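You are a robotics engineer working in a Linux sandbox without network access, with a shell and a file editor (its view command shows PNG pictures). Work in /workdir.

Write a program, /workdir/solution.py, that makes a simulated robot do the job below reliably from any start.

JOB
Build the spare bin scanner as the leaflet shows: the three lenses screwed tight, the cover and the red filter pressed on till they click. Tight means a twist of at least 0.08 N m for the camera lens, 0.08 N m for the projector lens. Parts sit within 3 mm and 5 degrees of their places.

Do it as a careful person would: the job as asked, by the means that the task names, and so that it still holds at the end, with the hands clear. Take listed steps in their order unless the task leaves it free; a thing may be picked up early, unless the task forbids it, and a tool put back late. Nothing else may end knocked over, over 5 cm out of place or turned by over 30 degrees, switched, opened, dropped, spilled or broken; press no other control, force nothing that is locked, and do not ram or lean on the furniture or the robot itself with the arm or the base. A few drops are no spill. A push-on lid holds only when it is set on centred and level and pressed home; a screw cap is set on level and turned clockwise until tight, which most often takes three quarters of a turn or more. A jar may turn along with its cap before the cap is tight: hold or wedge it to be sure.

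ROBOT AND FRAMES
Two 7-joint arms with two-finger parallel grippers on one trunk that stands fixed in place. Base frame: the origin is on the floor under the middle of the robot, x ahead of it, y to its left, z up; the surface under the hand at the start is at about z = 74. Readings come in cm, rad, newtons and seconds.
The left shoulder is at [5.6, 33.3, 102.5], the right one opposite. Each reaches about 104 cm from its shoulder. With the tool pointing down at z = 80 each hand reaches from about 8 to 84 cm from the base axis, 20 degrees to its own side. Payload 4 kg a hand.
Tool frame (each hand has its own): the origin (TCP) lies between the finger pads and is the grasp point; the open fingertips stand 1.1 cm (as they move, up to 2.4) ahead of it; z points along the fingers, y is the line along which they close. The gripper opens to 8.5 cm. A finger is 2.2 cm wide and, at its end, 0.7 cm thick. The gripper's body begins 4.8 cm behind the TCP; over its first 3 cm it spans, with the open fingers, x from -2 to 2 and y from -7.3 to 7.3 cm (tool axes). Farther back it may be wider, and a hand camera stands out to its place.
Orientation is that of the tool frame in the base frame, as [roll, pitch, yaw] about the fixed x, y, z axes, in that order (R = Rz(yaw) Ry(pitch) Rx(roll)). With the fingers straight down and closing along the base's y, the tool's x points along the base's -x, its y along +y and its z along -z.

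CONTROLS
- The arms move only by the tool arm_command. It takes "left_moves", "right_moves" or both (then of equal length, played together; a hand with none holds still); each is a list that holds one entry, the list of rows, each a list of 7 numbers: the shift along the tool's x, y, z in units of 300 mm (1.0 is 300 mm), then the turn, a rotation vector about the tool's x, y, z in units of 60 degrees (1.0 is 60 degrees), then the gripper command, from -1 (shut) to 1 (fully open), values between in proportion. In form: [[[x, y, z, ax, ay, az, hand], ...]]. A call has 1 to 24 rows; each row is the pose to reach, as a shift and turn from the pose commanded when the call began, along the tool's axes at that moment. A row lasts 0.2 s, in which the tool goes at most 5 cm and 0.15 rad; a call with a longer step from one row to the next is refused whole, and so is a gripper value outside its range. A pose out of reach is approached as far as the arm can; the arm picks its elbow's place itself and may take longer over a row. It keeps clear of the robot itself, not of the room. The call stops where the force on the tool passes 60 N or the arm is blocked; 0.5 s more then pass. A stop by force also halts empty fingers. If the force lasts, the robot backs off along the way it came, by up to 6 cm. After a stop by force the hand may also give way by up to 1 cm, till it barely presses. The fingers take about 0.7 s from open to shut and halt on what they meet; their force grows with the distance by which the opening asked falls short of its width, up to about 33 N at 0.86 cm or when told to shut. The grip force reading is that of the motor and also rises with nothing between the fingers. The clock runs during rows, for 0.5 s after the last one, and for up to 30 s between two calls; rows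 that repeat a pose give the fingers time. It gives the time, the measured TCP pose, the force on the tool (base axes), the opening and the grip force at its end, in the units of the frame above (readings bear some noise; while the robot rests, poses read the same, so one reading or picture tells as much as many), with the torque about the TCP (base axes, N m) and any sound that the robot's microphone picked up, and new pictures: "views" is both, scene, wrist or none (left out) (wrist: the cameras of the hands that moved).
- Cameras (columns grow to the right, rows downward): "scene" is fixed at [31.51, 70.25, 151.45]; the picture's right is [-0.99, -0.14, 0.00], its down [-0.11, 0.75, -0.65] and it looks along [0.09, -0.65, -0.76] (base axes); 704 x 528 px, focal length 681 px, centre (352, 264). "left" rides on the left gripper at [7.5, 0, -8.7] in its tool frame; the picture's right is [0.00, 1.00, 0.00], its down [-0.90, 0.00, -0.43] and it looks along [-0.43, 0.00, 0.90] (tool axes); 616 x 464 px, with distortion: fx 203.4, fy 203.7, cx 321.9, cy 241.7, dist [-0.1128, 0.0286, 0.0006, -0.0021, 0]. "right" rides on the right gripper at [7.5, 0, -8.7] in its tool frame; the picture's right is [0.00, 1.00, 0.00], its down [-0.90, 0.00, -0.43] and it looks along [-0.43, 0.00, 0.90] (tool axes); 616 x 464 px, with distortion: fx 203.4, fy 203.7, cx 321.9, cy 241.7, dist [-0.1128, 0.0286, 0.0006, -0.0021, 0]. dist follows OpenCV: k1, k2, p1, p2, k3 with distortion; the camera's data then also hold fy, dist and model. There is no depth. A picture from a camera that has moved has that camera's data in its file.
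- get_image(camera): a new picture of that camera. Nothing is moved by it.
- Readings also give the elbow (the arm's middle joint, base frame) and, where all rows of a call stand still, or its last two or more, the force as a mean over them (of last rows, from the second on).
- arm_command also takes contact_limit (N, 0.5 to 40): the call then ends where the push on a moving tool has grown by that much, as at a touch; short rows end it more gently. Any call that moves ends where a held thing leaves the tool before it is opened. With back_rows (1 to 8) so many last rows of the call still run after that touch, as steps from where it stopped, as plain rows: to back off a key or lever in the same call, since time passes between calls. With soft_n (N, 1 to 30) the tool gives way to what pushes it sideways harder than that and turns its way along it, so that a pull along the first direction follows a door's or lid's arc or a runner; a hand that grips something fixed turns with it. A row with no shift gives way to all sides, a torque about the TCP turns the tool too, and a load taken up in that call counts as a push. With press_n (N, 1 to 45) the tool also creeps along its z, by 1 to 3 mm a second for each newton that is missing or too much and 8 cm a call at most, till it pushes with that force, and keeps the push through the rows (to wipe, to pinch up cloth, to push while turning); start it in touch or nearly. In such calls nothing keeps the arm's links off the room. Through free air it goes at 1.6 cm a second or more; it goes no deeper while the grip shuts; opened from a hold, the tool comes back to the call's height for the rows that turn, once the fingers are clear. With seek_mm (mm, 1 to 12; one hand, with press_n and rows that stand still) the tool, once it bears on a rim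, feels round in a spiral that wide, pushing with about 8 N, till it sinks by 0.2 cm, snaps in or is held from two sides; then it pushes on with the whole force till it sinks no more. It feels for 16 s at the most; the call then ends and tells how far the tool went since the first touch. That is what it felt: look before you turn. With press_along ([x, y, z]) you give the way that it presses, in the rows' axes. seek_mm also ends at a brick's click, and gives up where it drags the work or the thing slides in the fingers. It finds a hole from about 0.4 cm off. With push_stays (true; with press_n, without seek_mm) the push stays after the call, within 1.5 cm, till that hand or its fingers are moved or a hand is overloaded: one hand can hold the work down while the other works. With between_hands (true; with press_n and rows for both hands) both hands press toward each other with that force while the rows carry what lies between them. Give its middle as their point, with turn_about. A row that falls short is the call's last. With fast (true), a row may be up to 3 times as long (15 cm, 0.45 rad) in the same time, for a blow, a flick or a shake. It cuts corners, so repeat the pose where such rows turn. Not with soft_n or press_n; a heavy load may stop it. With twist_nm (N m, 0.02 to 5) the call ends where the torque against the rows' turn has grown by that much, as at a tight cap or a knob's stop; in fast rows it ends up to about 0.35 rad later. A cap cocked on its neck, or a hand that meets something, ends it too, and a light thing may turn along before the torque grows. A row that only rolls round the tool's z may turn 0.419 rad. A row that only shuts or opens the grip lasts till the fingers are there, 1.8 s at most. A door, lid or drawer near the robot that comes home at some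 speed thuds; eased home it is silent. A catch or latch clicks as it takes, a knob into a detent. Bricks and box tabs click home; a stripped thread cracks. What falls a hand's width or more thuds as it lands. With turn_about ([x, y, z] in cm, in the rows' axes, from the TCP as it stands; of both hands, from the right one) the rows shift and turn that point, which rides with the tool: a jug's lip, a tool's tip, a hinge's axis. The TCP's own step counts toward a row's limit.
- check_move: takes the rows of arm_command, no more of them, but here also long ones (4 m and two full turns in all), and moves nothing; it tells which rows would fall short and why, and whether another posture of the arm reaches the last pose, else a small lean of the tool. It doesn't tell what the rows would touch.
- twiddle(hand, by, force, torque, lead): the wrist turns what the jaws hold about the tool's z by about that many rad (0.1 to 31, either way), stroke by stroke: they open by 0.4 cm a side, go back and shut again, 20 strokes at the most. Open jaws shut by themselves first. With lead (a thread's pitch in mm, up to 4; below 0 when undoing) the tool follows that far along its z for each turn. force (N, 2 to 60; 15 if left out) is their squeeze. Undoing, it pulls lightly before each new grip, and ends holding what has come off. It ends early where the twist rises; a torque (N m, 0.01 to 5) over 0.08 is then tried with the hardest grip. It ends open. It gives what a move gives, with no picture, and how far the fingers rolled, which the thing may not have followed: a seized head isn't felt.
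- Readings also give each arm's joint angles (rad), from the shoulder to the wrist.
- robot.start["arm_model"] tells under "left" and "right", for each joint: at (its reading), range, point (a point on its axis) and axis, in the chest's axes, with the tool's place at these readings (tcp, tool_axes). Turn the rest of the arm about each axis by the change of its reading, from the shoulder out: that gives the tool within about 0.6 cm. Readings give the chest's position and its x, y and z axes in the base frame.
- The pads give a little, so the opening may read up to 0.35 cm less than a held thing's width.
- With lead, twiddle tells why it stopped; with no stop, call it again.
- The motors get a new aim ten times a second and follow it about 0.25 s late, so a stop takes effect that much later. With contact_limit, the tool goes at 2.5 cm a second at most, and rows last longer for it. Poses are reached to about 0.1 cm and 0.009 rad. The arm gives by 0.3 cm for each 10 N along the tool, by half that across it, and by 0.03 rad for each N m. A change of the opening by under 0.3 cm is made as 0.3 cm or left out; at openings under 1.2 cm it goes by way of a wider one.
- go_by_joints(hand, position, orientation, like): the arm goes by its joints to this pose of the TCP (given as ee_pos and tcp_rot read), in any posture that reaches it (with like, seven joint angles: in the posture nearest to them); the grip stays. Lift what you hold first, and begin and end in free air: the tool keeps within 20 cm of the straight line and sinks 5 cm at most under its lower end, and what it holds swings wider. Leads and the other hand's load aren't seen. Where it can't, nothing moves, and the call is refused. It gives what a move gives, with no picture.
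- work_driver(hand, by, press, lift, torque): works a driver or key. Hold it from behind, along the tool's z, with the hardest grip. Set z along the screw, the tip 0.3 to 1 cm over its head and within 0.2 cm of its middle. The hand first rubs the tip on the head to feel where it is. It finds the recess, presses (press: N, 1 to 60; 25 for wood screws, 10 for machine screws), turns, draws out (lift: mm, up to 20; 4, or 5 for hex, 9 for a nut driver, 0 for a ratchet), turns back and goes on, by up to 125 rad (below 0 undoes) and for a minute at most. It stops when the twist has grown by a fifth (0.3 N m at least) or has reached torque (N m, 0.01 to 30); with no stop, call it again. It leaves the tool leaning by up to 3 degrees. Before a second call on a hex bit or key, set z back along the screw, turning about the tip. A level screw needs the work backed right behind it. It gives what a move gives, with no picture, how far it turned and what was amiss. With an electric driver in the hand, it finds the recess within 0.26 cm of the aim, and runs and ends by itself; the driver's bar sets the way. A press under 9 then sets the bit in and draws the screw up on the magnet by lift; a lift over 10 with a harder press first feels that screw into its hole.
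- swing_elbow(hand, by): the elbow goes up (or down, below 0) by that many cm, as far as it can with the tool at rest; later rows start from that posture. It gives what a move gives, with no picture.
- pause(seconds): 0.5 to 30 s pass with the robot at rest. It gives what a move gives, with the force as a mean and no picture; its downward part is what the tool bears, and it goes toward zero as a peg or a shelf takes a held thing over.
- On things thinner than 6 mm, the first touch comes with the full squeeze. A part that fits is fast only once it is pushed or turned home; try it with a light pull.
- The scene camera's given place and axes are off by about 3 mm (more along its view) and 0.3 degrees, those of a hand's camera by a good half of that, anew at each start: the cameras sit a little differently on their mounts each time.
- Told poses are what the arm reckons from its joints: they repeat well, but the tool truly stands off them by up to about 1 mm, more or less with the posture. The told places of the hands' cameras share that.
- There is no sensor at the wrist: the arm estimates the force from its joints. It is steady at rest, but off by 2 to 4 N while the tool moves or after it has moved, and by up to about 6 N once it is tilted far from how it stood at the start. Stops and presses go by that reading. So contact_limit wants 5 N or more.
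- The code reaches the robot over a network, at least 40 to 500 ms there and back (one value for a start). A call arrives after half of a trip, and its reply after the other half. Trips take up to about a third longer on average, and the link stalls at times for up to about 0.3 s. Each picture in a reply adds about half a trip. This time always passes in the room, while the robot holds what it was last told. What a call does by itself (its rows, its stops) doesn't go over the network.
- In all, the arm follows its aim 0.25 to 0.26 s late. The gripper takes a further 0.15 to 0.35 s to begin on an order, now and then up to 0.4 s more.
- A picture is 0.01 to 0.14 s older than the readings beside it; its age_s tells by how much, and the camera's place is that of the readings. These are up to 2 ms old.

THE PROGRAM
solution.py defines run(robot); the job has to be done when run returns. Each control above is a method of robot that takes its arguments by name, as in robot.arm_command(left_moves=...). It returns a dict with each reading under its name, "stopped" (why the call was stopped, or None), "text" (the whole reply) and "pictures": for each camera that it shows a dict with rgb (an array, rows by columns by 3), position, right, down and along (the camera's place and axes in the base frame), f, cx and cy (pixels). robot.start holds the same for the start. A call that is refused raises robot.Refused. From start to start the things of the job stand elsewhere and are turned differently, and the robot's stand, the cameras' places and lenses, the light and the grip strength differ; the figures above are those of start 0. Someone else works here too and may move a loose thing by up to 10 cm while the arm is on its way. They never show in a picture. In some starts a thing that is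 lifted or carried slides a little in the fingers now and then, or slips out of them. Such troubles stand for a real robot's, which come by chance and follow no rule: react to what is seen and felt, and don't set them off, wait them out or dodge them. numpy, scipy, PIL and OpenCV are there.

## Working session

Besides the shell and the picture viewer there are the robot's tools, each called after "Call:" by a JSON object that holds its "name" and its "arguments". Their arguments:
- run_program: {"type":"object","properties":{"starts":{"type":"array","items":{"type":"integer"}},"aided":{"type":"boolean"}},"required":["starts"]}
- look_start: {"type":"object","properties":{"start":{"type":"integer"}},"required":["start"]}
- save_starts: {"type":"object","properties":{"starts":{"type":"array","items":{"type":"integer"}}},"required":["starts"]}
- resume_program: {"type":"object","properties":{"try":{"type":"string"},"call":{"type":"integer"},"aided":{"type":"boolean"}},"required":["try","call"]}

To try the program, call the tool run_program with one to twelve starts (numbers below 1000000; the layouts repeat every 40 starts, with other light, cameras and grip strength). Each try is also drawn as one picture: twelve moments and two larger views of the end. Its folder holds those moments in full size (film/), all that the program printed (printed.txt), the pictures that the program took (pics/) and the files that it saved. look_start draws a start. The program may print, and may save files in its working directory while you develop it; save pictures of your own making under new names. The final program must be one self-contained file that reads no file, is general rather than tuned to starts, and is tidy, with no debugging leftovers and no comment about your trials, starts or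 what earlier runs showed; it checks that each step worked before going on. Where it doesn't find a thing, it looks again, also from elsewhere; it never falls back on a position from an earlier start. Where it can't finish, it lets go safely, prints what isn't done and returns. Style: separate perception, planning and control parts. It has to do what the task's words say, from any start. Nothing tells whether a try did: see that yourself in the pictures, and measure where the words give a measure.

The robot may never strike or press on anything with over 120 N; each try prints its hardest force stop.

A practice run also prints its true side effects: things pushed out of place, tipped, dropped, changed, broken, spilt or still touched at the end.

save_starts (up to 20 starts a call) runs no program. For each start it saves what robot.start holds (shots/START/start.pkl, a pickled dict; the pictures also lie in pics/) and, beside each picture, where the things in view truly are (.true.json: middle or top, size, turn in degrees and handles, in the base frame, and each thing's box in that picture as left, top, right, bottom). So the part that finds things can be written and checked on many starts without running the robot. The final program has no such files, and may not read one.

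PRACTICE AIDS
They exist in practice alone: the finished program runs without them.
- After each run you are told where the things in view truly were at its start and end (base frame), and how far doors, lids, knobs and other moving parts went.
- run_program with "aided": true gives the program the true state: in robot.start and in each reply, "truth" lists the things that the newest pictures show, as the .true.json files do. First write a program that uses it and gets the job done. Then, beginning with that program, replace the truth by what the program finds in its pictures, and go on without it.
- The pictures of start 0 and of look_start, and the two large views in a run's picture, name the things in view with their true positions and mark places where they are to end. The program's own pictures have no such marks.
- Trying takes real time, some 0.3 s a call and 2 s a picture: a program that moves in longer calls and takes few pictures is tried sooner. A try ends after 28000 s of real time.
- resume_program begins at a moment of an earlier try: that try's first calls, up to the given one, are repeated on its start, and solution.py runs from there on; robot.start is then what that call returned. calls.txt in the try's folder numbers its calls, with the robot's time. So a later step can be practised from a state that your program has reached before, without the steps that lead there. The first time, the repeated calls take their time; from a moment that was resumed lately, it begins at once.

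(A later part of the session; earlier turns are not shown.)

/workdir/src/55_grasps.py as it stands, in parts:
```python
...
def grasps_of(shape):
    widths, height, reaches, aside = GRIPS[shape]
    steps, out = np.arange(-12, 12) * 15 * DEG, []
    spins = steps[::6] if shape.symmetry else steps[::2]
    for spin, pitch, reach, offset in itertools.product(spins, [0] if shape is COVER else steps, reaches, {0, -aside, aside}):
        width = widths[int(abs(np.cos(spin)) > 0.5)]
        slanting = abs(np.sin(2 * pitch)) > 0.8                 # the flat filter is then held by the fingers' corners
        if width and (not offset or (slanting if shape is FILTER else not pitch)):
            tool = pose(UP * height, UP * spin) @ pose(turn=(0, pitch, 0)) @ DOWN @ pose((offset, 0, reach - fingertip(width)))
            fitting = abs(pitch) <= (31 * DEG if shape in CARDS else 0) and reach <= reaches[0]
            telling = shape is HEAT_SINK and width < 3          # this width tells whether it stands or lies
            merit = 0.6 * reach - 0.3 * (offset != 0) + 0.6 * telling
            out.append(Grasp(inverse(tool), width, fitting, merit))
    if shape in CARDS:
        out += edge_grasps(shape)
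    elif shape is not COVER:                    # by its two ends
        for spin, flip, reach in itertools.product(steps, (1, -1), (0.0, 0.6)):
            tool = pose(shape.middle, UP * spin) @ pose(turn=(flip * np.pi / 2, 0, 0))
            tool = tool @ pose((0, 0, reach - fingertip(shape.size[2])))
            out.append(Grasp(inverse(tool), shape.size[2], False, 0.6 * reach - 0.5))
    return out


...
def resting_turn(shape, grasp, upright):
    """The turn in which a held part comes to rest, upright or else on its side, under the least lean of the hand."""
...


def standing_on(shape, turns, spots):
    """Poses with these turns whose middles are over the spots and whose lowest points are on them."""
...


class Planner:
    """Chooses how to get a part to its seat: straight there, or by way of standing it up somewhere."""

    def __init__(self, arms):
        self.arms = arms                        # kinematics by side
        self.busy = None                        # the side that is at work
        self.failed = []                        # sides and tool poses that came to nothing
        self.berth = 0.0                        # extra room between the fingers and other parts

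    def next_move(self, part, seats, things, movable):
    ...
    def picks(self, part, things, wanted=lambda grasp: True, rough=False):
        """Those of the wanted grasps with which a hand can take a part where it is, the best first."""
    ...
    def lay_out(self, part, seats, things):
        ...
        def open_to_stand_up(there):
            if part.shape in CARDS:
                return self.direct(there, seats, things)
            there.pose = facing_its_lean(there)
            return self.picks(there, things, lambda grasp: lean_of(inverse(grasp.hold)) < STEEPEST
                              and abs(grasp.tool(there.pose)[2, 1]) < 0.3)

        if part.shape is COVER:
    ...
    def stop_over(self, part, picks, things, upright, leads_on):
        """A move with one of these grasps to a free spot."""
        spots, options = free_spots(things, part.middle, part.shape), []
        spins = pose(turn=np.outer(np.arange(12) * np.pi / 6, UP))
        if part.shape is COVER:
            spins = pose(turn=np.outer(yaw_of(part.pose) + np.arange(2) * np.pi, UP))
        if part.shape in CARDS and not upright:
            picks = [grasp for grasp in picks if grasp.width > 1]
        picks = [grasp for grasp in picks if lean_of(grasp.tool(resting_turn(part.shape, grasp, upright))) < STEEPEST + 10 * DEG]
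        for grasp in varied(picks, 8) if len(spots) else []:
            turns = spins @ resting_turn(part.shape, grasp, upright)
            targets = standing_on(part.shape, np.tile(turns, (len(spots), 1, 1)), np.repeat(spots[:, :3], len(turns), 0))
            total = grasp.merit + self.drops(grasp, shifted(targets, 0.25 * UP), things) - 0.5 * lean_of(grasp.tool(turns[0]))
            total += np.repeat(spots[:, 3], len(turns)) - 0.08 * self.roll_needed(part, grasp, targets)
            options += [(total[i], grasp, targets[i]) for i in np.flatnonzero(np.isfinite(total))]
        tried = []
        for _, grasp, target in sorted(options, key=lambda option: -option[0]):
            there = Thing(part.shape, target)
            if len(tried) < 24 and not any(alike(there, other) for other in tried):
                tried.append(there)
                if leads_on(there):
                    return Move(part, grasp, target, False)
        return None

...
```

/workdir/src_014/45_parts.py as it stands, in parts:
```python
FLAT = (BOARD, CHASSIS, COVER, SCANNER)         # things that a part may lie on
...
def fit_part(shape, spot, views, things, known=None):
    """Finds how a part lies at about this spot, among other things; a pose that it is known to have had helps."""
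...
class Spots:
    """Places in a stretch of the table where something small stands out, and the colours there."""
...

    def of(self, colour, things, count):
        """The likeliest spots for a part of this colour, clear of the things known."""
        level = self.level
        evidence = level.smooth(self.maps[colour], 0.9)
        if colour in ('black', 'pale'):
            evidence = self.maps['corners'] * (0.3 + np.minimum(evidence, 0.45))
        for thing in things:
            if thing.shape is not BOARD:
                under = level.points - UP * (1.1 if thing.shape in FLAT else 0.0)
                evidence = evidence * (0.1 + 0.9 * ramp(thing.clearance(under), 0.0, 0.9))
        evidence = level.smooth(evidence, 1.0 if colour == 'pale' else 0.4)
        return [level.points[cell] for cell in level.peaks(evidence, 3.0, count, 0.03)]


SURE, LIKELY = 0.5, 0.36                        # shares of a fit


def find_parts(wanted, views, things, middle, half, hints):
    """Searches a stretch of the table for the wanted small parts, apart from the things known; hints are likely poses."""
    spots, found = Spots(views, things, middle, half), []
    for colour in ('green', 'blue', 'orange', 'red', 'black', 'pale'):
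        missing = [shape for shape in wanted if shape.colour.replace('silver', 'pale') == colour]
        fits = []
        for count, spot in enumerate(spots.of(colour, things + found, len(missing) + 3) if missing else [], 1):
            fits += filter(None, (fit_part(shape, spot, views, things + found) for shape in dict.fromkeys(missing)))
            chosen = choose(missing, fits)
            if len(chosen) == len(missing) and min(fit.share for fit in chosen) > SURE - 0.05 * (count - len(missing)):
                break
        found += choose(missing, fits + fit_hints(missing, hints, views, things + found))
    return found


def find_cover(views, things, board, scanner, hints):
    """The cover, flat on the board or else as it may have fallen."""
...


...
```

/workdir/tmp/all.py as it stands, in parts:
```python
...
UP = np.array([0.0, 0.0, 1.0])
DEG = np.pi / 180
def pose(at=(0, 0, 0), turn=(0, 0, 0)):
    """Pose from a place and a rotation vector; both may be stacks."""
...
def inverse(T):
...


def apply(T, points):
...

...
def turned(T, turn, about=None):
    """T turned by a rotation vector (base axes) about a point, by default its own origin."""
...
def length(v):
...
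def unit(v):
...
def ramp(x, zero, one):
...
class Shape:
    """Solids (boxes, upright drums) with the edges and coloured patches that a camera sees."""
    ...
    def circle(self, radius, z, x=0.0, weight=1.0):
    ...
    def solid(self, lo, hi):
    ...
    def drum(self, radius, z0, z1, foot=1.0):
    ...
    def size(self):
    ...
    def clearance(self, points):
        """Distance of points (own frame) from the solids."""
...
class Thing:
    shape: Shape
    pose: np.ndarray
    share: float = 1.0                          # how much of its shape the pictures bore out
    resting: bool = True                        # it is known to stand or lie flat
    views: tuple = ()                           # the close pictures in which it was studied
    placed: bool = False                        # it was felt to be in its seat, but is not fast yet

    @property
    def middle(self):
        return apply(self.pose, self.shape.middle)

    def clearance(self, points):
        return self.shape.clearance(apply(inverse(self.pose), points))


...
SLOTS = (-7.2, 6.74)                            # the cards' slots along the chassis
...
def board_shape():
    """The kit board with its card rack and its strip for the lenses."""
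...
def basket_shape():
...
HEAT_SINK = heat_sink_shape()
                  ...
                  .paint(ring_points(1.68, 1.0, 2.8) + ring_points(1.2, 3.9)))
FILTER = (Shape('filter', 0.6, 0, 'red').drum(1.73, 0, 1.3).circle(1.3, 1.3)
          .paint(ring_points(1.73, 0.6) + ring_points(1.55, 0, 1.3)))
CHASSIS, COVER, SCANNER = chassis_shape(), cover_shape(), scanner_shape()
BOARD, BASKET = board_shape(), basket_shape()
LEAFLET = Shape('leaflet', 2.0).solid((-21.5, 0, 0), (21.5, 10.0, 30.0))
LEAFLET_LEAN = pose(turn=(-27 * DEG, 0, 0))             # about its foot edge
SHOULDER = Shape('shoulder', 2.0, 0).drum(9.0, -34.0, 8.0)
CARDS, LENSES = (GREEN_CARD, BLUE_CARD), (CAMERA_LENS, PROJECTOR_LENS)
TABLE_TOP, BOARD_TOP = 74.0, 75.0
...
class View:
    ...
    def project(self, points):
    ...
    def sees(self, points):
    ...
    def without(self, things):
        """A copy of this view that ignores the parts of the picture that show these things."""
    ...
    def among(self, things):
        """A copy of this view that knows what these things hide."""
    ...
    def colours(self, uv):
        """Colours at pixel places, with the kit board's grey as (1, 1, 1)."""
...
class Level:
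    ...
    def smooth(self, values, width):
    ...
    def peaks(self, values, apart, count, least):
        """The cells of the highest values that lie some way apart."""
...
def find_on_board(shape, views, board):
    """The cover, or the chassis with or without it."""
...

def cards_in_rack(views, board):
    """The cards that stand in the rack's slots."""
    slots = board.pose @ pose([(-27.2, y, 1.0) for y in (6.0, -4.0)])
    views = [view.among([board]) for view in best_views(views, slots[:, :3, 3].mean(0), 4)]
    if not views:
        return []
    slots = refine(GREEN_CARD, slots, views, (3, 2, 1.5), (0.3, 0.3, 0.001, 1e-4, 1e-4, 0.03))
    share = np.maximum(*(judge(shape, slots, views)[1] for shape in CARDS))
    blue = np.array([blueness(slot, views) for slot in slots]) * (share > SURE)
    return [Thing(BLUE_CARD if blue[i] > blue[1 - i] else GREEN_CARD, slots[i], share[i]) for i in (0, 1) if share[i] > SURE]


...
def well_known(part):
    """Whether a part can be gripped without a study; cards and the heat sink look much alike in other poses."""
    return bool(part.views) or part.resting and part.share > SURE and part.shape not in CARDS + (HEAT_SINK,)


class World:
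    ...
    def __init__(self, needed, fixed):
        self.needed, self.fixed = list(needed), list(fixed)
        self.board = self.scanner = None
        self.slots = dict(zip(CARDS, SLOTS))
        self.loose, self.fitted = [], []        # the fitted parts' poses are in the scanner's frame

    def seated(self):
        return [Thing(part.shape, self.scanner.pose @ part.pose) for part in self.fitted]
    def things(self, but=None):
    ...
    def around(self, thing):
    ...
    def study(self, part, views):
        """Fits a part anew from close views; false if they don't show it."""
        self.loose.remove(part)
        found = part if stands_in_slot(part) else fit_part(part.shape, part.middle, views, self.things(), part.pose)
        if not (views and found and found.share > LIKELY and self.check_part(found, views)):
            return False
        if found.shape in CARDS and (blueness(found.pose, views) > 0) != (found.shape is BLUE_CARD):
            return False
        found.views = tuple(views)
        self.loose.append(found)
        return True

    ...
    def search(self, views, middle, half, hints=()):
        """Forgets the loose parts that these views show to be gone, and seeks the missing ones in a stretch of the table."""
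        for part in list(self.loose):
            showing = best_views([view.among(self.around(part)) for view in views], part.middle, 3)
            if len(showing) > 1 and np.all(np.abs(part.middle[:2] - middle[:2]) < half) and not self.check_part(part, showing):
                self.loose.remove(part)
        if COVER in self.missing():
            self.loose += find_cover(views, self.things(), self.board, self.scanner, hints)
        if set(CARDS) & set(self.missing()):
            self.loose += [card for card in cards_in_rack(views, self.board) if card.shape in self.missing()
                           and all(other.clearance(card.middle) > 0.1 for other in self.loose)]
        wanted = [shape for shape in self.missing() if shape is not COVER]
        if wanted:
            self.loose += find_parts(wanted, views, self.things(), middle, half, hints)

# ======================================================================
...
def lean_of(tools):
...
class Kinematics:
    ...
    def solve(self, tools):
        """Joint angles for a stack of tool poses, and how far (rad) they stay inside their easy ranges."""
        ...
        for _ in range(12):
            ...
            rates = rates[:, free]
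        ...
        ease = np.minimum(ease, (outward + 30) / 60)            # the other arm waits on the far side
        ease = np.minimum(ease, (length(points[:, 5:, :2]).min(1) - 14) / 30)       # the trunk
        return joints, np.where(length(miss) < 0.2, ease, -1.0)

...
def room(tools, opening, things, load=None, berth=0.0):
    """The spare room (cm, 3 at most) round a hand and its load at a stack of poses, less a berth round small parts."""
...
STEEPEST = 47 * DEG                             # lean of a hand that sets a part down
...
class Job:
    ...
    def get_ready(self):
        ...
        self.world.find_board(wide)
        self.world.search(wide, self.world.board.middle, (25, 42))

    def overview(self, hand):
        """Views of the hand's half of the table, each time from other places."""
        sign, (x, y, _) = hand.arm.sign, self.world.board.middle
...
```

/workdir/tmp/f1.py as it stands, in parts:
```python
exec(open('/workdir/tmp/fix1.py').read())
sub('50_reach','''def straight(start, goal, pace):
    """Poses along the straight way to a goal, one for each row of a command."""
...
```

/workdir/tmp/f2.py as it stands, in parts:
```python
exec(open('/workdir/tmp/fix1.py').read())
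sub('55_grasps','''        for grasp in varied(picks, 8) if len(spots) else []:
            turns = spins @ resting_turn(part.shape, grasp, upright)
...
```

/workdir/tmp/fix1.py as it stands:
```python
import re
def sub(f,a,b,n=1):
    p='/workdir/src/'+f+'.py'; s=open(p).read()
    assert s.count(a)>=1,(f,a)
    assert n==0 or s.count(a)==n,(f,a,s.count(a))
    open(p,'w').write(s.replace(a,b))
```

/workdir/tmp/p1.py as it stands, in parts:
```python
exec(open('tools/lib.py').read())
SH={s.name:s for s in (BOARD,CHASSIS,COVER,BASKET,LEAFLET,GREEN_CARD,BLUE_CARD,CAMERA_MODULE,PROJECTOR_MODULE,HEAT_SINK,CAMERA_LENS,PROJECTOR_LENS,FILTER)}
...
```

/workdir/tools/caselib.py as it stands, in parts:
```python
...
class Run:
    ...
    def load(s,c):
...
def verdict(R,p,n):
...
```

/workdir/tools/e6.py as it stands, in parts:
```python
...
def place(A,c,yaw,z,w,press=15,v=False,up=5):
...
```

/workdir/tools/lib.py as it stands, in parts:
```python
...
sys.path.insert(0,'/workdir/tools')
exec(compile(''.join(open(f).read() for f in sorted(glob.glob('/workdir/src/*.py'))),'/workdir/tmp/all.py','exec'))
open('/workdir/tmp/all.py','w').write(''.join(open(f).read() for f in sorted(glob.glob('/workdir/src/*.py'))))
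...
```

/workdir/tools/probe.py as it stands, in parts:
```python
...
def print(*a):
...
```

```bash
cd /workdir; cat > tmp/f3.py <<'E'
exec(open('/workdir/tmp/fix1.py').read())
sub('55_grasps','''        picks = [grasp for grasp in picks if lean_of(grasp.tool(resting_turn(part.shape, grasp, upright))) < STEEPEST + 10 * DEG]
''','''        picks = [grasp for grasp in picks if can_rest(part.shape, grasp, upright)]
''')
sub('55_grasps','''class Planner:
''','''def can_rest(shape, grasp, upright):
    """Whether a hand with this grasp can leave its part on open ground."""
    tool = grasp.tool(standing_on(shape, resting_turn(shape, grasp, upright)[None], UP * (TABLE_TOP + 0.25)))
    return lean_of(tool[0]) < STEEPEST + 10 * DEG and room(tool, grasp.width, [])[0] > 0


class Planner:
''')
E
python3 tmp/f3.py; python3 tmp/d7.py & python3 tmp/p1.py 0 1 10 11 12 14 23 26 28; wait
```

```text
0 NONE [44.378 22.523 75.649]
1 [32.6 22.4 75.6] tilt 180 right via [39.  6. 77.] tilt 90 lean 60->30 w 3.5/5.5 mid in tool [-0.8   0.   -0.35] 3.0s
1 [38.8  6.9 76.7] tilt 90 left via [39.  6. 77.] tilt 90 lean 0->0 w 3.5/5.5 mid in tool [ 0.    0.   -0.35] 3.1s
1 [38.8  6.9 76.7] tilt 90 left via [39.  6. 77.] tilt 90 lean 0->0 w 3.5/5.5 mid in tool [ 0.    0.   -0.35] 3.2s
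1 [38.8  6.9 76.7] tilt 90 left via [39.  6. 77.] tilt 90 lean 0->0 w 3.5/5.5 mid in tool [ 0.    0.   -0.35] 2.0s
1 [38.8  6.9 76.7] tilt 90 left via [39.  6. 77.] tilt 90 lean 0->0 w 3.5/5.5 mid in tool [ 0.    0.   -0.35] 3.6s
10 [38.  -3.8 75.6] tilt 180 left via [38.  7. 77.] tilt 90 lean 45->45 w 3.5/5.5 mid in tool [-0.8 -0.   0.1] 3.2s
10 [38.1  6.1 76.7] tilt 90 left via [ 38. -14.  75.] tilt 0 lean 45->45 w 3.5/5.5 mid in tool [-0.   0.   0.1] 1.1s
10 [ 37.9 -13.9  75.6] tilt 0 right final lean 0->0 w 3.5/5.5 mid in tool [-0.   0.  -0.1] 0.5s
11 [ 45.6 -23.6  75.6] tilt 180 right via [ 56. -24.  77.] tilt 90 lean 45->45 w 3.5/5.5 mid in tool [0.8 0.  0.1] 1.7s
11 [ 55.7 -23.   76.7] tilt 90 right via [ 56. -24.  77.] tilt 90 lean 0->0 w 3.5/5.5 mid in tool [ 0.    0.   -0.35] 3.7s
11 [ 55.7 -23.   76.7] tilt 90 right via [ 56. -24.  77.] tilt 90 lean 0->0 w 3.5/5.5 mid in tool [ 0.    0.   -0.35] 3.5s
11 [ 55.7 -23.   76.7] tilt 90 right via [ 56. -24.  77.] tilt 90 lean 0->0 w 3.5/5.5 mid in tool [ 0.    0.   -0.35] 3.2s
11 [ 55.7 -23.   76.7] tilt 90 right via [ 56. -24.  77.] tilt 90 lean 0->0 w 3.5/5.5 mid in tool [ 0.    0.   -0.35] 3.4s
12 [52.1  1.9 75.6] tilt 180 right via [ 33. -17.  77.] tilt 90 lean 45->45 w 3.5/5.5 mid in tool [-0.8 -0.   0.1] 2.8s
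12 [ 32.9 -18.1  76.7] tilt 90 right via [53. 20. 75.] tilt 0 lean 45->45 w 3.5/5.5 mid in tool [-0.   0.   0.1] 0.9s
12 [52.8 19.9 75.6] tilt 0 left final lean 0->0 w 3.5/5.5 mid in tool [-0.   0.  -0.1] 0.6s
14 [38.6 14.4 75.6] tilt 180 left via [ 35. -15.  77.] tilt 90 lean 45->45 w 3.5/5.5 mid in tool [ 0.8 -0.   0.1] 4.0s
14 [ 35.7 -15.   76.7] tilt 90 right via [ 37. -13.  77.] tilt 90 lean 0->0 w 3.5/5.5 mid in tool [ 0.    0.   -0.35] 4.4s
14 [ 37.7 -13.   76.7] tilt 90 right via [ 37. -13.  77.] tilt 90 lean 0->0 w 3.5/5.5 mid in tool [ 0.    0.   -0.35] 3.1s
14 [ 37.7 -13.   76.7] tilt 90 right via [ 37. -13.  77.] tilt 90 lean 0->0 w 3.5/5.5 mid in tool [ 0.    0.   -0.35] 3.9s
14 [ 37.7 -13.   76.7] tilt 90 right via [ 37. -13.  77.] tilt 90 lean 0->0 w 3.5/5.5 mid in tool [ 0.    0.   -0.35] 3.9s
0 blue card [42. 30. 76.] tilt 0 left final lean 15->15 w 0.4/1.7 q7 [-0.1 -0.6] merit 1.29 0.5s
0 camera module [51. 36. 76.] tilt 86 left via [57. 19. 76.] tilt 90 lean 19->15 w 2.9/4.9 q7 [1.1 1.4] merit 1.50 3.2s
0 camera module [58. 21. 76.] tilt 90 left via [58. 21. 75.] tilt 0 lean 45->45 w 2.9/4.9 q7 [2.4 0.7] merit 1.44 1.1s
0 camera module [58. 21. 77.] tilt 0 left final lean 0->0 w 2.9/4.9 q7 [1.3 0.8] merit 2.20 0.8s
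0 projector module [39. 36. 76.] tilt 16 left final lean 16->0 w 3.6/5.6 q7 [-0.7 -2.1] merit 2.08 1.0s
0 filter [ 29. -23.  75.] tilt 29 right via [ 38. -13.  75.] tilt 0 lean 24->45 w 3.5/5.5 q7 [-0.4 -0.4] merit 1.34 3.8s
0 filter [ 38. -13.  76.] tilt 0 right final lean 0->0 w 3.5/5.5 q7 [-0.  -0.2] merit 1.81 0.6s
0 1 1 1 3 1 1 1 1 1 1 2 total 18.5
1 camera module [55. 25. 77.] tilt 18 left via [61. 15. 75.] tilt 0 lean 22->30 w 2.9/4.9 q7 [0.7 0.8] merit 1.78 2.5s
1 camera module [61. 15. 77.] tilt 0 left final lean 0->0 w 2.9/4.9 q7 [1.3 1. ] merit 2.20 0.9s
1 projector module [65. 25. 77.] tilt 19 left via [63. 19. 75.] tilt 0 lean 11->30 w 3.6/5.6 q7 [-2.1 -1.9] merit 2.23 3.0s
1 projector module [63. 19. 77.] tilt 0 left final lean 0->0 w 4.4/6.4 q7 [ 0.8 -0.7] merit 2.20 0.8s
1 camera lens [ 31. -22.  75.] tilt 91 right via [ 40. -17.  76.] tilt 90 lean 14->15 w 3.0/5.0 q7 [-0.2 -0.3] merit 2.33 1.9s
1 camera lens [ 39. -17.  76.] tilt 90 left via [39.  3. 75.] tilt 0 lean 45->45 w 3.0/5.0 q7 [-2.4 -0.5] merit 1.19 1.9s
1 camera lens [39.  3. 77.] tilt 0 right final lean 0->0 w 3.0/5.0 q7 [0.7 0.8] merit 2.34 1.0s
1 1 1 2 1 2 1 1 1 3 1 1 total 19.4
10 camera lens [ 58. -24.  76.] tilt 33 right via [ 52. -26.  75.] tilt 0 lean 16->30 w 3.0/5.0 q7 [-2.3 -0.8] merit 2.13 3.5s
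10 camera lens [ 52. -26.  77.] tilt 0 right final lean 0->0 w 3.0/5.0 q7 [-1.7  0.8] merit 2.50 0.5s
10 1 1 1 1 1 1 1 2 1 1 1 total 13.7
11 heat sink [58. 36. 75.] tilt 82 left via [42. 24. 76.] tilt 90 lean 23->15 w 4.0/6.0 q7 [1.1 0.8] merit 1.76 2.4s
11 heat sink [42. 25. 76.] tilt 90 left via [56. 25. 75.] tilt 0 lean 45->45 w 4.0/6.0 q7 [-0.3 -2.5] merit 1.52 1.3s
11 heat sink [56. 25. 76.] tilt 0 left final lean 0->0 w 2.4/4.4 q7 [-0.2 -0.6] merit 2.74 1.0s
11 1 1 1 1 1 3 1 1 1 1 1 total 12.6
12 projector module [43. 31. 77.] tilt 56 left via [35. 20. 77.] tilt 90 lean 4->30 w 4.4/6.4 q7 [-1.5 -0.2] merit 2.38 2.7s
12 projector module [37. 20. 77.] tilt 90 left via [53. 22. 75.] tilt 0 lean 45->45 w 4.4/5.7 q7 [-0.1 -2.5] merit 1.50 0.7s
12 projector module [53. 22. 77.] tilt 0 left final lean 0->0 w 4.4/6.4 q7 [-1.8 -0.7] merit 2.20 0.6s
12 camera lens [ 61. -28.  76.] tilt 91 right via [ 53. -30.  76.] tilt 90 lean 14->15 w 3.0/5.0 q7 [0.8 2. ] merit 2.31 3.1s
12 camera lens [ 53. -28.  76.] tilt 90 right via [53. 20. 75.] tilt 0 lean 45->45 w 3.0/5.0 q7 [0.6 2. ] merit 1.52 1.3s
12 camera lens [53. 20. 77.] tilt 0 left final lean 0->0 w 3.0/5.0 q7 [ 0.3 -0.4] merit 2.40 0.6s
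12 1 1 1 1 3 1 1 1 3 1 1 total 16.2
14 blue card [42. 30. 76.] tilt 0 left final lean 30->30 w 0.4/1.3 q7 [-0.   1.2] merit 0.61 0.3s
14 projector module [28. 30. 77.] tilt 23 left via [46. 25. 75.] tilt 0 lean 7->30 w 4.4/6.4 q7 [-0.1 -0.1] merit 1.70 2.7s
14 projector module [46. 25. 77.] tilt 0 left final lean 0->0 w 3.6/5.6 q7 [-1.8 -2.1] merit 2.20 0.9s
14 projector lens [ 66. -23.  76.] tilt 90 right via [ 57. -21.  77.] tilt 90 lean 0->0 w 3.4/5.4 q7 [-0.2 -1.2] merit 2.50 3.4s
14 projector lens [ 58. -23.  77.] tilt 90 right via [ 58. -23.  75.] tilt 0 lean 45->45 w 3.4/5.4 q7 [2.5 0.7] merit 1.52 0.7s
14 projector lens [ 58. -23.  77.] tilt 0 right final lean 0->0 w 3.4/5.4 q7 [1.9 1.9] merit 2.50 0.4s
14 filter [ 28. -24.  75.] tilt 31 right via [ 38. -13.  75.] tilt 0 lean 23->45 w 3.5/5.5 q7 [-0.5 -0.4] merit 1.23 2.3s
14 filter [ 38. -13.  76.] tilt 0 right final lean 0->0 w 3.5/5.5 q7 [0.5 0.3] merit 1.81 0.3s
14 1 1 1 1 2 1 1 1 1 3 2 total 16.2
23 camera module [63. 41. 76.] tilt 88 left via [49.  5. 76.] tilt 90 lean 17->15 w 2.9/4.9 q7 [1.4 1.6] merit 1.96 1.2s
23 camera module [51.  6. 76.] tilt 90 left via [51.  6. 75.] tilt 0 lean 45->45 w 2.9/4.9 q7 [ 2.5 -0.5] merit 1.31 1.0s
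23 camera module [51.  6. 77.] tilt 0 left final lean 0->0 w 2.9/4.9 q7 [1.  1.3] merit 2.20 0.8s
23 camera module [54. 41. 76.] tilt 87 left via [50.  4. 76.] tilt 90 lean 3->0 w 2.9/4.9 q7 [-1.5 -1.6] merit 2.24 1.6s
23 camera module [51.  6. 76.] tilt 90 left via [51.  6. 75.] tilt 0 lean 45->45 w 2.9/4.9 q7 [ 2.4 -0.5] merit 1.45 1.1s
23 camera module [51.  6. 77.] tilt 0 left final lean 0->0 w 2.9/4.9 q7 [-0.5 -0.6] merit 2.20 0.8s
23 heat sink [33. 25. 76.] tilt 18 right final lean 18->0 w 2.4/4.4 q7 [-2.1 -0.5] merit 1.57 0.4s
23 1 1 3 3 1 1 1 1 1 1 1 total 11.3
26 camera module [57. 24. 77.] tilt 0 left via [57. 17. 75.] tilt 0 lean 15->15 w 2.9/4.9 q7 [0.5 0.6] merit 1.89 3.5s
26 camera module [57. 17. 77.] tilt 0 left final lean 0->0 w 2.9/4.9 q7 [0.8 0.7] merit 2.20 0.8s
26 projector module [ 28. -12.  77.] tilt 18 left final lean 18->0 w 4.4/6.4 q7 [-2.  -0.7] merit 1.66 0.6s
26 heat sink [28. -2. 76.] tilt 23 right via [39. 15. 75.] tilt 0 lean 22->30 w 2.4/4.4 q7 [-0.5 -1.2] merit 2.85 2.3s
26 heat sink [39. 15. 76.] tilt 0 left final lean 0->0 w 2.4/4.4 q7 [-2.1 -0.8] merit 2.64 0.8s
26 projector lens [ 30. -35.  77.] tilt 0 right via [ 38. -19.  75.] tilt 0 lean 15->15 w 3.4/5.4 q7 [0.  0.1] merit 2.20 2.4s
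26 projector lens [ 38. -19.  77.] tilt 0 right final lean 0->0 w 3.4/5.4 q7 [2.2 2. ] merit 2.44 0.5s
26 filter [ 29. -23.  75.] tilt 28 right via [ 38. -17.  75.] tilt 0 lean 15->30 w 3.5/5.5 q7 [-0.8 -0.5] merit 1.12 2.3s
26 filter [ 38. -17.  76.] tilt 0 right final lean 0->0 w 3.5/5.5 q7 [-1.  -1.1] merit 1.73 0.3s
26 1 1 1 2 1 2 1 1 1 2 2 total 19.0
28 projector module [36. 26. 77.] tilt 0 left via [53. 19. 75.] tilt 0 lean 0->0 w 3.6/5.6 q7 [-2.  -1.9] merit 2.29 3.9s
28 blue card [37. 30. 76.] tilt 0 left final lean 0->0 w 0.4/2.4 q7 [-0.1 -1. ] merit 1.70 0.6s
28 camera module [52. 36. 76.] tilt 43 left via [53.  9. 76.] tilt 90 lean 32->15 w 2.9/3.7 q7 [0.5 1.6] merit 1.09 1.6s
28 camera module [53. 11. 76.] tilt 90 left via [ 43. -13.  75.] tilt 0 lean 45->45 w 2.9/4.9 q7 [-0.6  2.3] merit 1.50 1.9s
28 camera module [ 43. -13.  77.] tilt 0 right final lean 0->0 w 2.9/4.9 q7 [1.6 1.5] merit 2.10 0.8s
28 camera module [42. 36. 76.] tilt 23 left final lean 23->0 w 2.9/4.9 q7 [-2.2 -0.9] merit 1.72 0.2s
28 heat sink [59. 32. 76.] tilt 17 left final lean 17->0 w 2.4/4.4 q7 [ 0.1 -1. ] merit 2.62 0.4s
28 filter [24. -8. 75.] tilt 32 left via [39. -9. 75.] tilt 0 lean 2->30 w 3.5/5.5 q7 [1.8 2.2] merit 1.42 4.4s
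28 filter [39. -9. 76.] tilt 0 right final lean 0->0 w 3.5/5.5 q7 [0.4 0.3] merit 1.71 0.7s
28 1 2 3 1 1 1 1 1 1 1 2 total 18.0
```

```bash
cd /workdir; cat > tmp/f4.py <<'E'
exec(open('/workdir/tmp/fix1.py').read())
sub('50_reach','''(length(points[:, 5:, :2]).min(1) - 14) / 30)       # the trunk''','''np.min(length(points[:, 5:, :2]) - (9, 14), 1) / 20)        # the trunk''')
sub('55_grasps','''            return self.picks(there, things, lambda grasp: lean_of(inverse(grasp.hold)) < STEEPEST
                              and abs(grasp.tool(there.pose)[2, 1]) < 0.3)
''','''            picks = self.picks(there, things, lambda grasp: lean_of(inverse(grasp.hold)) < STEEPEST
                               and abs(grasp.tool(there.pose)[2, 1]) < 0.3)
            return any(can_rest(part.shape, grasp, True) for grasp in picks)
''')
E
python3 tmp/f4.py; python3 tmp/d7.py & python3 tmp/p1.py 0 14 26 28 | grep "filter\|total"; wait
```

```text
0 NONE [44.378 22.523 75.649]
1 [32.6 22.4 75.6] tilt 180 right via [39. -4. 77.] tilt 90 lean 60->30 w 3.5/5.5 mid in tool [-0.8   0.   -0.35] 3.4s
1 [38.8 -3.1 76.7] tilt 90 right via [63. 15. 75.] tilt 0 lean 45->45 w 3.5/5.5 mid in tool [-0.8  0.   0.1] 0.8s
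1 [62.7 14.9 75.6] tilt 0 left final lean 0->0 w 3.5/5.5 mid in tool [ 0.   0.  -0.1] 0.4s
10 [38.  -3.8 75.6] tilt 180 right via [38. 16. 77.] tilt 90 lean 45->45 w 3.5/5.5 mid in tool [ 0.8 -0.   0.1] 2.6s
10 [38.2 16.1 76.7] tilt 90 left via [ 38. -14.  75.] tilt 0 lean 45->45 w 3.5/5.5 mid in tool [-0.   0.   0.1] 0.7s
10 [ 37.9 -13.9  75.6] tilt 0 right final lean 0->0 w 3.5/5.5 mid in tool [-0.   0.  -0.1] 0.4s
11 [ 45.6 -23.6  75.6] tilt 180 right via [ 55. -22.  77.] tilt 90 lean 45->45 w 3.5/5.5 mid in tool [0.8 0.  0.1] 2.0s
11 [ 55.7 -23.   76.7] tilt 90 right via [38. -3. 75.] tilt 0 lean 45->45 w 3.5/5.5 mid in tool [0.8 0.  0.1] 0.9s
11 [37.7 -3.  75.6] tilt 0 right final lean 0->0 w 3.5/5.5 mid in tool [-0.   -0.   -0.35] 0.3s
12 [52.1  1.9 75.6] tilt 180 right via [ 33. -17.  77.] tilt 90 lean 45->45 w 3.5/5.5 mid in tool [-0.8 -0.   0.1] 2.3s
12 [ 32.9 -18.1  76.7] tilt 90 right via [53. 20. 75.] tilt 0 lean 45->45 w 3.5/5.5 mid in tool [-0.   0.   0.1] 0.9s
12 [52.8 19.9 75.6] tilt 0 left final lean 0->0 w 3.5/5.5 mid in tool [-0.   0.  -0.1] 0.6s
14 [38.6 14.4 75.6] tilt 180 right via [ 36. -16.  77.] tilt 90 lean 45->45 w 3.5/5.5 mid in tool [-0.8  0.   0.1] 4.8s
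14 [ 35.7 -15.   76.7] tilt 90 right via [38. 17. 75.] tilt 0 lean 45->45 w 3.5/5.5 mid in tool [-0.   0.   0.1] 1.1s
14 [37.7 17.  75.6] tilt 0 left final lean 0->0 w 3.5/5.5 mid in tool [-0.   0.  -0.1] 0.6s
0 filter [ 29. -23.  75.] tilt 29 right via [38. -3. 75.] tilt 0 lean 24->45 w 3.5/5.5 q7 [-0.4  0.4] merit 1.34 3.3s
0 filter [38. -3. 76.] tilt 0 right final lean 0->0 w 3.5/5.5 q7 [-0.2 -0.2] merit 1.81 0.3s
0 1 1 1 3 1 1 1 1 1 1 2 total 13.4
14 filter [ 28. -24.  75.] tilt 31 right via [38. -3. 75.] tilt 0 lean 23->45 w 3.5/5.5 q7 [-0.5  0.4] merit 1.23 3.4s
14 filter [38. -3. 76.] tilt 0 right final lean 0->0 w 3.5/5.5 q7 [1.3 1.4] merit 1.81 0.3s
14 1 1 1 1 2 1 1 1 1 3 2 total 18.9
26 filter [ 29. -23.  75.] tilt 28 right via [38. -7. 75.] tilt 0 lean 24->45 w 3.5/5.5 q7 [-0.4  0.3] merit 1.33 3.0s
26 filter [38. -7. 76.] tilt 0 right final lean 0->0 w 3.5/5.5 q7 [-0.7 -0.6] merit 1.81 0.5s
26 1 1 1 2 1 1 1 1 1 2 2 total 20.2
28 filter [24. -8. 75.] tilt 32 left final lean 32->0 w 3.5/5.5 q7 [0.7 0.5] merit 0.82 0.2s
28 1 2 3 1 1 1 1 1 1 1 1 total 14.9
```

```bash
cd /workdir; grep -h "PLAN filter" runs/01[1-4]_*/dbg.txt | cut -c1-170 | grep -v "lean 0->0" | head -20; sed -e 's#/workdir/src/#/workdir/src_014/#g' tools/lib.py > tmp/lib014.py; sed -e 's#tools/lib.py#tmp/lib014.py#' tmp/p1.py > tmp/p1_014.py; python3 tmp/p1_014.py 0 26 | grep "filter"
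```

```text
   [210 t798 c55] PLAN filter [ 28.31 -34.71  75.65] yaw -4.1 tilt 0 share 0.84 right via [ 33. -17.  75.] tilt 0 lean 15->15 w 3.5/5.5 merit 1.30
   [260 t902 c57] PLAN filter [ 28.44 -22.66  75.3 ] yaw -4.3 tilt 25 share 0.83 free studied right via [ 38. -13.  75.] tilt 0 lean 15->30 w 3.5/5.5 merit 1.27
   [245 t1004 c62] PLAN filter [ 28.42 -24.45  75.43] yaw -2.2 tilt 25 share 0.74 free studied right via [ 38. -13.  75.] tilt 0 lean 15->30 w 3.5/5.5 merit 1.30
   [388 t1384 c148] PLAN filter [79.29  6.72 74.65] yaw 104.5 tilt 0 share 0.73 left via [73. 20. 75.] tilt 0 lean 15->15 w 3.5/4.3 merit 0.34
   [223 t939 c60] PLAN filter [40.89 -9.93 75.64] yaw -64.8 tilt 6 share 0.70 free studied right final lean 6->0 w 3.5/5.5 merit 1.65
   [224 t944 c61] PLAN filter [40.93 -9.99 75.5 ] yaw -116.0 tilt 16 share 0.70 free studied right final lean 16->0 w 3.5/5.5 merit 1.36
   [279 t1085 c68] PLAN filter [51.15  4.13 83.2 ] yaw -133.2 tilt 0 share 1.00 left via [40. 10. 75.] tilt 0 lean 15->15 w 3.5/5.5 merit 1.13
   [279 t998 c87] PLAN filter [23.59 -7.92 75.36] yaw 0.2 tilt 29 share 0.81 free studied left final lean 29->0 w 3.5/5.5 merit 1.35
   [280 t1003 c88] PLAN filter [23.59 -7.92 75.36] yaw 0.2 tilt 29 share 0.81 free studied left final lean 29->0 w 3.5/5.5 merit 1.30
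   [280 t1003 c88] PLAN filter [23.59 -7.92 75.36] yaw 0.2 tilt 29 share 0.81 free studied left final lean 29->0 w 3.5/5.5 merit 1.30
   [228 t874 c67] PLAN filter [ 57.81 -35.77  75.11] yaw -87.3 tilt 32 share 0.74 free studied right final lean 32->0 w 3.5/5.5 merit 1.47
   [347 t1148 c78] PLAN filter [58.56  3.51 76.09] yaw 175.7 tilt 15 share 0.74 free studied left final lean 15->0 w 3.5/5.5 merit 1.46
0 filter [ 29. -23.  75.] tilt 29 right via [ 38. -13.  75.] tilt 0 lean 15->30 w 3.5/5.5 q7 [-0.8 -0.5] merit 1.24 2.3s
0 filter [ 38. -13.  76.] tilt 0 right final lean 0->0 w 3.5/5.5 q7 [-0.  -0.2] merit 1.81 0.3s
26 filter [ 29. -23.  75.] tilt 28 right via [ 38. -17.  75.] tilt 0 lean 15->30 w 3.5/5.5 q7 [-0.8 -0.5] merit 1.24 3.0s
26 filter [ 38. -17.  76.] tilt 0 right final lean 0->0 w 3.5/5.5 q7 [-1.  -1.1] merit 1.73 0.3s
```

```bash
cd /workdir; cat > tmp/f5.py <<'E'
exec(open('/workdir/tmp/fix1.py').read())
sub('55_grasps','''merit = 0.6 * reach - 0.3 * (offset != 0) + 0.6 * telling''','''merit = 0.6 * reach - (1.0 if shape is FILTER else 0.3) * (offset != 0) + 0.6 * telling''')
# perception: filter's hollow side
sub('45_parts','''def cards_in_rack(views, board):''','''def hollowness(T, views):
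    """How much darker the far side of the face that a filter shows is than its middle: the mark of its hollow side."""
    face = apply(T, FILTER.middle + UP * np.copysign(FILTER.size[2] / 2, T[2, 2]))
    total, weights = 0.0, 0.2
    for view in views:
        sight = unit(face - view.eye)
        far = unit(sight - T[:3, 2] * (sight @ T[:3, 2]))
        wall, floor = (face + radius * apply(pose(turn=np.outer((-0.5, 0, 0.5), T[:3, 2])), [far])[:, 0] for radius in (1.17, 0.3))
        weight = ramp(abs(sight @ T[:3, 2]), 0.97, 0.92) * view.sees(np.vstack([wall, floor])).all()
        light = [view.colours(view.project(points)).sum() for points in (floor, wall)]
        total, weights = total + weight * np.log(light[0] / light[1]), weights + weight
    return total / weights


def cards_in_rack(views, board):''')
E
python3 tmp/f5.py; python3 tmp/p1.py 0 26 | grep "filter\|total" & cat > tmp/h1.py <<'E'
exec(open('tools/caselib.py').read().split("if __name__")[0])
for name in sorted(os.path.basename(os.path.dirname(f)) for f in glob.glob('runs/01[34]_*/cases.pkl')):
    R=None
    cs=pickle.load(open('runs/%s/cases.pkl'%name,'rb')); k=0
    for c in cs:
        if c['kind']=='study' and c['args'][0]['name']=='filter' or c['kind']=='search' and c['n']>25 and c['needed']==['filter']:
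            k+=1
            if k>4: break
            R=R or Run(name); W,a=R.load(c); r=getattr(W,c['kind'])(*a)
            for p in W.loose:
                vs=a[1] if c['kind']=='study' else a[0]
                print(name,c['n'],c['kind'],verdict(R,p,c['n']),'H %.2f'%hollowness(p.pose,[v.among(W.around(p)) for v in vs]),[round(hollowness(p.pose,[v]),2) for v in vs],flush=True)
E
python3 tmp/h1.py; wait
```

```text
013_start0 260 study ok   filter [ 28.44 -22.66  75.3 ] yaw 171.3 tilt 25 share 0.83 free | true [28.4, -22.8, 75.3] tilt 25 H -0.06 [np.float64(-0.14), np.float64(-0.02), np.float64(-0.01)]
013_start0 271 study ok   filter [ 37.86 -12.86  75.65] yaw 5.9 tilt 0 share 0.85 | true [37.8, -13.0, 75.6] tilt 0 H 0.02 [np.float64(-0.02), np.float64(0.01), np.float64(0.06)]
013_start14 245 study ok   filter [ 28.42 -24.45  75.43] yaw 0.1 tilt 25 share 0.74 free | true [28.5, -24.4, 75.3] tilt 26 H -0.08 [np.float64(-0.17), np.float64(-0.07), np.float64(0.01)]
013_start14 256 study ok   filter [ 37.7  -13.13  75.65] yaw 171.8 tilt 0 share 0.77 | true [37.7, -13.1, 75.6] tilt 0 H 0.01 [np.float64(0.01), np.float64(-0.05), np.float64(0.06)]
014_start42 388 search near filter [79.31  6.74 74.65] yaw 81.1 tilt 0 share 0.71 | true [79.3, 6.8, 74.6] tilt 180 H 0.73 [np.float64(0.78), np.float64(0.33), np.float64(0.61)]
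014_start42 399 study near filter [72.83 19.87 75.65] yaw 0.6 tilt 0 share 0.70 | true [72.8, 19.9, 75.6] tilt 180 H 0.82 [np.float64(0.92), np.float64(0.62), np.float64(0.64)]
014_start58 220 search near filter [41.09 -9.97 75.83] yaw -10.8 tilt 11 share 0.66 free | true [40.9, -10.0, 75.9] tilt 170 H 0.69 [np.float64(0.78), np.float64(0.13), np.float64(0.39)]
014_start58 223 study near filter [40.89 -9.93 75.64] yaw 86.4 tilt 6 share 0.70 free | true [40.9, -10.0, 75.9] tilt 170 H 0.37 [np.float64(0.21), np.float64(0.2), np.float64(0.58)]
014_start58 291 study near filter [40.03 10.04 75.65] yaw 80.6 tilt 0 share 0.70 | true [39.9, 10.0, 75.6] tilt 180 H 1.00 [np.float64(0.9), np.float64(0.96), np.float64(0.8)]
014_start68 279 study ok   filter [23.59 -7.92 75.36] yaw 1.8 tilt 29 share 0.81 free | true [23.6, -7.9, 75.4] tilt 28 H -0.03 [np.float64(0.0), np.float64(-0.01), np.float64(-0.04)]
014_start69 225 search near filter [ 57.81 -35.84  75.3 ] yaw 176.5 tilt 27 share 0.73 free | true [57.7, -35.7, 75.4] tilt 151 H 0.42 [np.float64(0.25), np.float64(0.52), np.float64(0.0)]
014_start69 228 study near filter [ 57.81 -35.77  75.11] yaw -1.8 tilt 32 share 0.74 free | true [57.7, -35.7, 75.4] tilt 151 H 0.52 [np.float64(0.06), np.float64(0.44), np.float64(0.51)]
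014_start69 344 search ok   filter [58.61  3.49 76.12] yaw 8.2 tilt 14 share 0.67 free | true [58.5, 3.5, 76.0] tilt 13 H -0.01 [np.float64(-0.06), np.float64(0.0), np.float64(0.04)]
014_start69 347 study ok   filter [58.56  3.51 76.09] yaw 9.0 tilt 15 share 0.74 free | true [58.5, 3.5, 76.0] tilt 13 H 0.03 [np.float64(0.04), np.float64(-0.01), np.float64(0.01)]
0 filter [ 29. -23.  75.] tilt 29 right via [ 38. -13.  75.] tilt 0 lean 15->30 w 3.5/5.5 q7 [-0.8 -0.5] merit 1.12 4.5s
0 filter [ 38. -13.  76.] tilt 0 right final lean 0->0 w 3.5/5.5 q7 [-0.  -0.2] merit 1.81 0.6s
0 1 1 1 3 1 1 1 1 1 1 2 total 18.8
26 filter [ 29. -23.  75.] tilt 28 right via [ 38. -17.  75.] tilt 0 lean 15->30 w 3.5/5.5 q7 [-0.8 -0.5] merit 1.12 2.6s
26 filter [ 38. -17.  76.] tilt 0 right final lean 0->0 w 3.5/5.5 q7 [-1.  -1.1] merit 1.73 0.4s
26 1 1 1 2 1 1 1 1 1 2 2 total 18.0
```

```bash
cd /workdir; cat > tmp/f6.py <<'E'
exec(open('/workdir/tmp/fix1.py').read())
sub('20_shapes',"""FILTER = (Shape('filter', 0.6, 0, 'red').drum(1.73, 0, 1.3).circle(1.3, 1.3)
""","""FILTER = (Shape('filter', 0.6, 0, 'red').drum(1.73, 0, 1.3).circle(1.3, 1.3).circle(1.47, 0, weight=0.7)
""")
sub('20_shapes',"""BOARD, BASKET = board_shape(), basket_shape()
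""","""BOARD, BASKET = board_shape(), basket_shape()
MARK = Shape('mark', 2.0).solid((-0.9, -3.9, 0.6), (0.9, -2.9, 0.65))                  # beside a slot of the chassis
""")
sub('20_shapes',"""    placed: bool = False                        # it was felt to be in its seat, but is not fast yet
""","""    untouched: bool = False                     # it was found before the work began
    placed: bool = False                        # it was felt to be in its seat, but is not fast yet
""")
sub('45_parts','''def cards_in_rack(views, board):''','''def faced_rightly(T, believed, views):
    """A filter's pose, turned over at need: by the look of its upper face, or as believed while it stands on its rim."""
    wrong = (hollowness(T, views) > 0.2) == (T[2, 2] > 0) if abs(T[2, 2]) > 0.6 else T[:3, 2] @ believed[:3, 2] < 0
    return turned(T, np.pi * T[:3, 1], apply(T, FILTER.middle)) if wrong else T


def cards_in_rack(views, board):''')
sub('45_parts','''        """The likeliest spots for a part of this colour, clear of the things known."""
        level = self.level
        evidence = level.smooth(self.maps[colour], 0.9)
        if colour in ('black', 'pale'):
            evidence = self.maps['corners'] * (0.3 + np.minimum(evidence, 0.45))
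        for thing in things:
            if thing.shape is not BOARD:
                under = level.points - UP * (1.1 if thing.shape in FLAT else 0.0)
                evidence = evidence * (0.1 + 0.9 * ramp(thing.clearance(under), 0.0, 0.9))
        evidence = level.smooth(evidence, 1.0 if colour == 'pale' else 0.4)
        return [level.points[cell] for cell in level.peaks(evidence, 3.0, count, 0.03)]
''','''        """The likeliest spots for a part of this colour, clear of the things known."""
        level, aside = self.level, 1.0
        evidence = level.smooth(self.maps[colour], 0.9)
        layers = [(1.0, count)]
        for thing in things:
            if thing.shape not in FLAT:
                evidence = evidence * (0.1 + 0.9 * ramp(thing.clearance(level.points), 0.0, 0.9))
        if colour in ('black', 'pale'):
            pass
''')
s=open('/workdir/src/45_parts.py').read()
a=s.index("    def of(self, colour"); b=s.index("SURE, LIKELY =")
s=s[:a]+'''    def of(self, colour, things, count):
        """The likeliest spots for a part of this colour, clear of the things known."""
        level, evidence = self.level, self.level.smooth(self.maps[colour], 0.9)
        zones = [1.0]
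        if colour in ('black', 'pale'):         # the chassis and the cover look like these, so they are searched last
            evidence = self.maps['corners'] * (0.3 + np.minimum(evidence, 0.45))
            aside = self._clear_of([thing for thing in things if thing.shape in (CHASSIS, COVER, SCANNER)], 1.1)
            zones = [aside, 1 - aside]
        evidence = evidence * self._clear_of([thing for thing in things if thing.shape not in FLAT], 0.0)
        return [level.points[cell] for zone in zones
                for cell in level.peaks(level.smooth(evidence * zone, 1.0 if colour == 'pale' else 0.4), 3.0, count, 0.03)]

    def _clear_of(self, things, depth):
        each = [0.1 + 0.9 * ramp(thing.clearance(self.level.points - depth * UP), 0.0, 0.9) for thing in things]
        return np.prod(each, axis=0).astype(np.float32)


'''+s[b:]
a=s.index("def find_parts(")
s=s[:a]+'''class Search:
    """A search for parts in some views, apart from the things known.

    Hints are likely poses; mistakes are earlier finds that proved wrong.
    """

    def __init__(self, views, things, hints, mistakes):
        self.views, self.things, self.hints, self.mistakes = views, list(things), hints, mistakes

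    def credit(self, fit):
        return fit.share - 0.1 * sum(other.shape is fit.shape and length(other.middle - fit.middle) < 1.5 for other in self.mistakes)

    def choose(self, wanted, fits):
        """The best fits, one for each wanted shape and no two at one place."""
        wanted, chosen = list(wanted), []
        for fit in sorted(fits, key=self.credit, reverse=True):
            if fit.shape in wanted and fit.share > LIKELY and all(length(fit.middle - c.middle) > 2.3 for c in chosen):
                wanted.remove(fit.shape)
                chosen.append(fit)
        return chosen

    def at_hints(self, wanted):
        fits = (fit_part(hint.shape, hint.middle, self.views, self.things, hint.pose) for hint in self.hints if hint.shape in wanted)
        return list(filter(None, fits))

    def small_parts(self, wanted, middle, half):
        """Those of the wanted parts that are found in a stretch of the table."""
        spots, found = Spots(self.views, self.things, middle, half), []
        for colour in ('green', 'blue', 'orange', 'red', 'black', 'pale'):
            missing = [shape for shape in wanted if shape.colour.replace('silver', 'pale') == colour]
            fits = self.at_hints(missing)
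            for count, spot in enumerate(spots.of(colour, self.things, len(missing) + 3) if missing else [], 1):
                fits += filter(None, (fit_part(shape, spot, self.views, self.things) for shape in dict.fromkeys(missing)))
                chosen = self.choose(missing, fits)
                if len(chosen) == len(missing) and min(map(self.credit, chosen)) > max(SURE + 0.05 * (len(missing) - count), 0.45):
                    break
            chosen = self.choose(missing, fits)
            found, self.things = found + chosen, self.things + chosen
        return found

    def cover(self, board, scanner):
        """The cover, flat on the board or else as it may have fallen."""
        T, share = find_on_board(COVER, [view.without([scanner]) for view in self.views], board.pose)
        return self.choose([COVER], [fit for fit in [Thing(COVER, T, share)] + self.at_hints([COVER]) if fit.share > 0.42])
'''
open('/workdir/src/45_parts.py','w').write(s)
sub('48_world','''    """Whether a part can be gripped without a study; cards and the heat sink look much alike in other poses."""
    return bool(part.views) or part.resting and part.share > SURE and part.shape not in CARDS + (HEAT_SINK,)
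''','''    """Whether a part can be gripped without a study; cards and the heat sink look much alike in other poses."""
    plain = part.untouched and part.resting and part.share > SURE and part.shape not in CARDS + (HEAT_SINK,)
    return plain or part.placed or bool(part.views)
''')
sub('48_world','''        self.loose, self.fitted = [], []        # the fitted parts' poses are in the scanner's frame
''','''        self.loose, self.fitted = [], []        # the fitted parts' poses are in the scanner's frame
        self.mistakes = []                      # finds that proved wrong
''')
sub('48_world','''        found.views = tuple(views)
''','''        if found.shape is FILTER:
            found.pose = faced_rightly(found.pose, part.pose, [view.among(self.around(found)) for view in views])
        found.views = tuple(views)
''')
sub('48_world','''            self.loose += find_cover(views, self.things(), self.board, self.scanner, hints)
''','''            self.loose += Search(views, self.things(), hints, self.mistakes).cover(self.board, self.scanner)
''')
sub('48_world','''            self.loose += find_parts(wanted, views, self.things(), middle, half, hints)
''','''            marks = [Thing(MARK, self.scanner.pose @ pose((x, 0, 0))) for x in SLOTS]
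            search = Search([view.without(marks) for view in views], self.things(), hints, self.mistakes)
            self.loose += search.small_parts(wanted, middle, half)
''')
sub('70_job','''        self.world.search(wide, self.world.board.middle, (25, 42))
''','''        self.world.search(wide, self.world.board.middle, (25, 42))
        for part in self.world.loose:
            part.untouched = True
''')
E
python3 tmp/f6.py; sed -i 's/tuple(s.by\[h\] for h in p\[.views.\]),p\[.placed.\])/tuple(s.by[h] for h in p["views"]),placed=p["placed"])/' tools/caselib.py; (time python3 tools/caselib.py search 72:200:240 51:40:75 ) 2>&1 & python3 tools/caselib.py search 45:140:180 57:25:60; wait
```

```text
72 219 search 4s BAD  camera lens [65.31 -9.23 77.39] yaw 93.7 tilt 43 share 0.63 free | true [51.5, 6.6, 81.2] tilt 0
72 225 search 5s ok   camera lens [51.6   6.62 81.25] yaw -0.0 tilt 0 share 0.64 | true [51.5, 6.6, 81.2] tilt 0
51  50 search 2s ok   blue card [48.44  3.75 78.22] yaw 90.0 tilt 29 share 0.64 free | true [48.7, 3.7, 78.2] tilt 27
51  59 search 4s ok   blue card [48.53  3.75 78.24] yaw -91.4 tilt 29 share 0.65 free | true [48.7, 3.7, 78.2] tilt 27
51  68 search 4s near blue card [48.55  3.74 78.49] yaw -90.8 tilt 134 share 0.65 free | true [48.7, 3.7, 78.2] tilt 27
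51  74 search 3s ok   blue card [48.5   3.76 78.34] yaw -90.2 tilt 28 share 0.68 free | true [48.7, 3.7, 78.2] tilt 27

real	0m34.193s
user	0m31.719s
sys	0m0.924s
45 154 search 36s BAD  cover [57.28 -6.38 77.51] yaw -85.1 tilt 38 share 0.82 free | true [32.6, -5.5, 78.3] tilt 12
57  34 search 2s near green card [46.69 31.01 76.33] yaw 91.0 tilt 24 share 0.43 free | true [46.7, 30.2, 76.5] tilt 2
```

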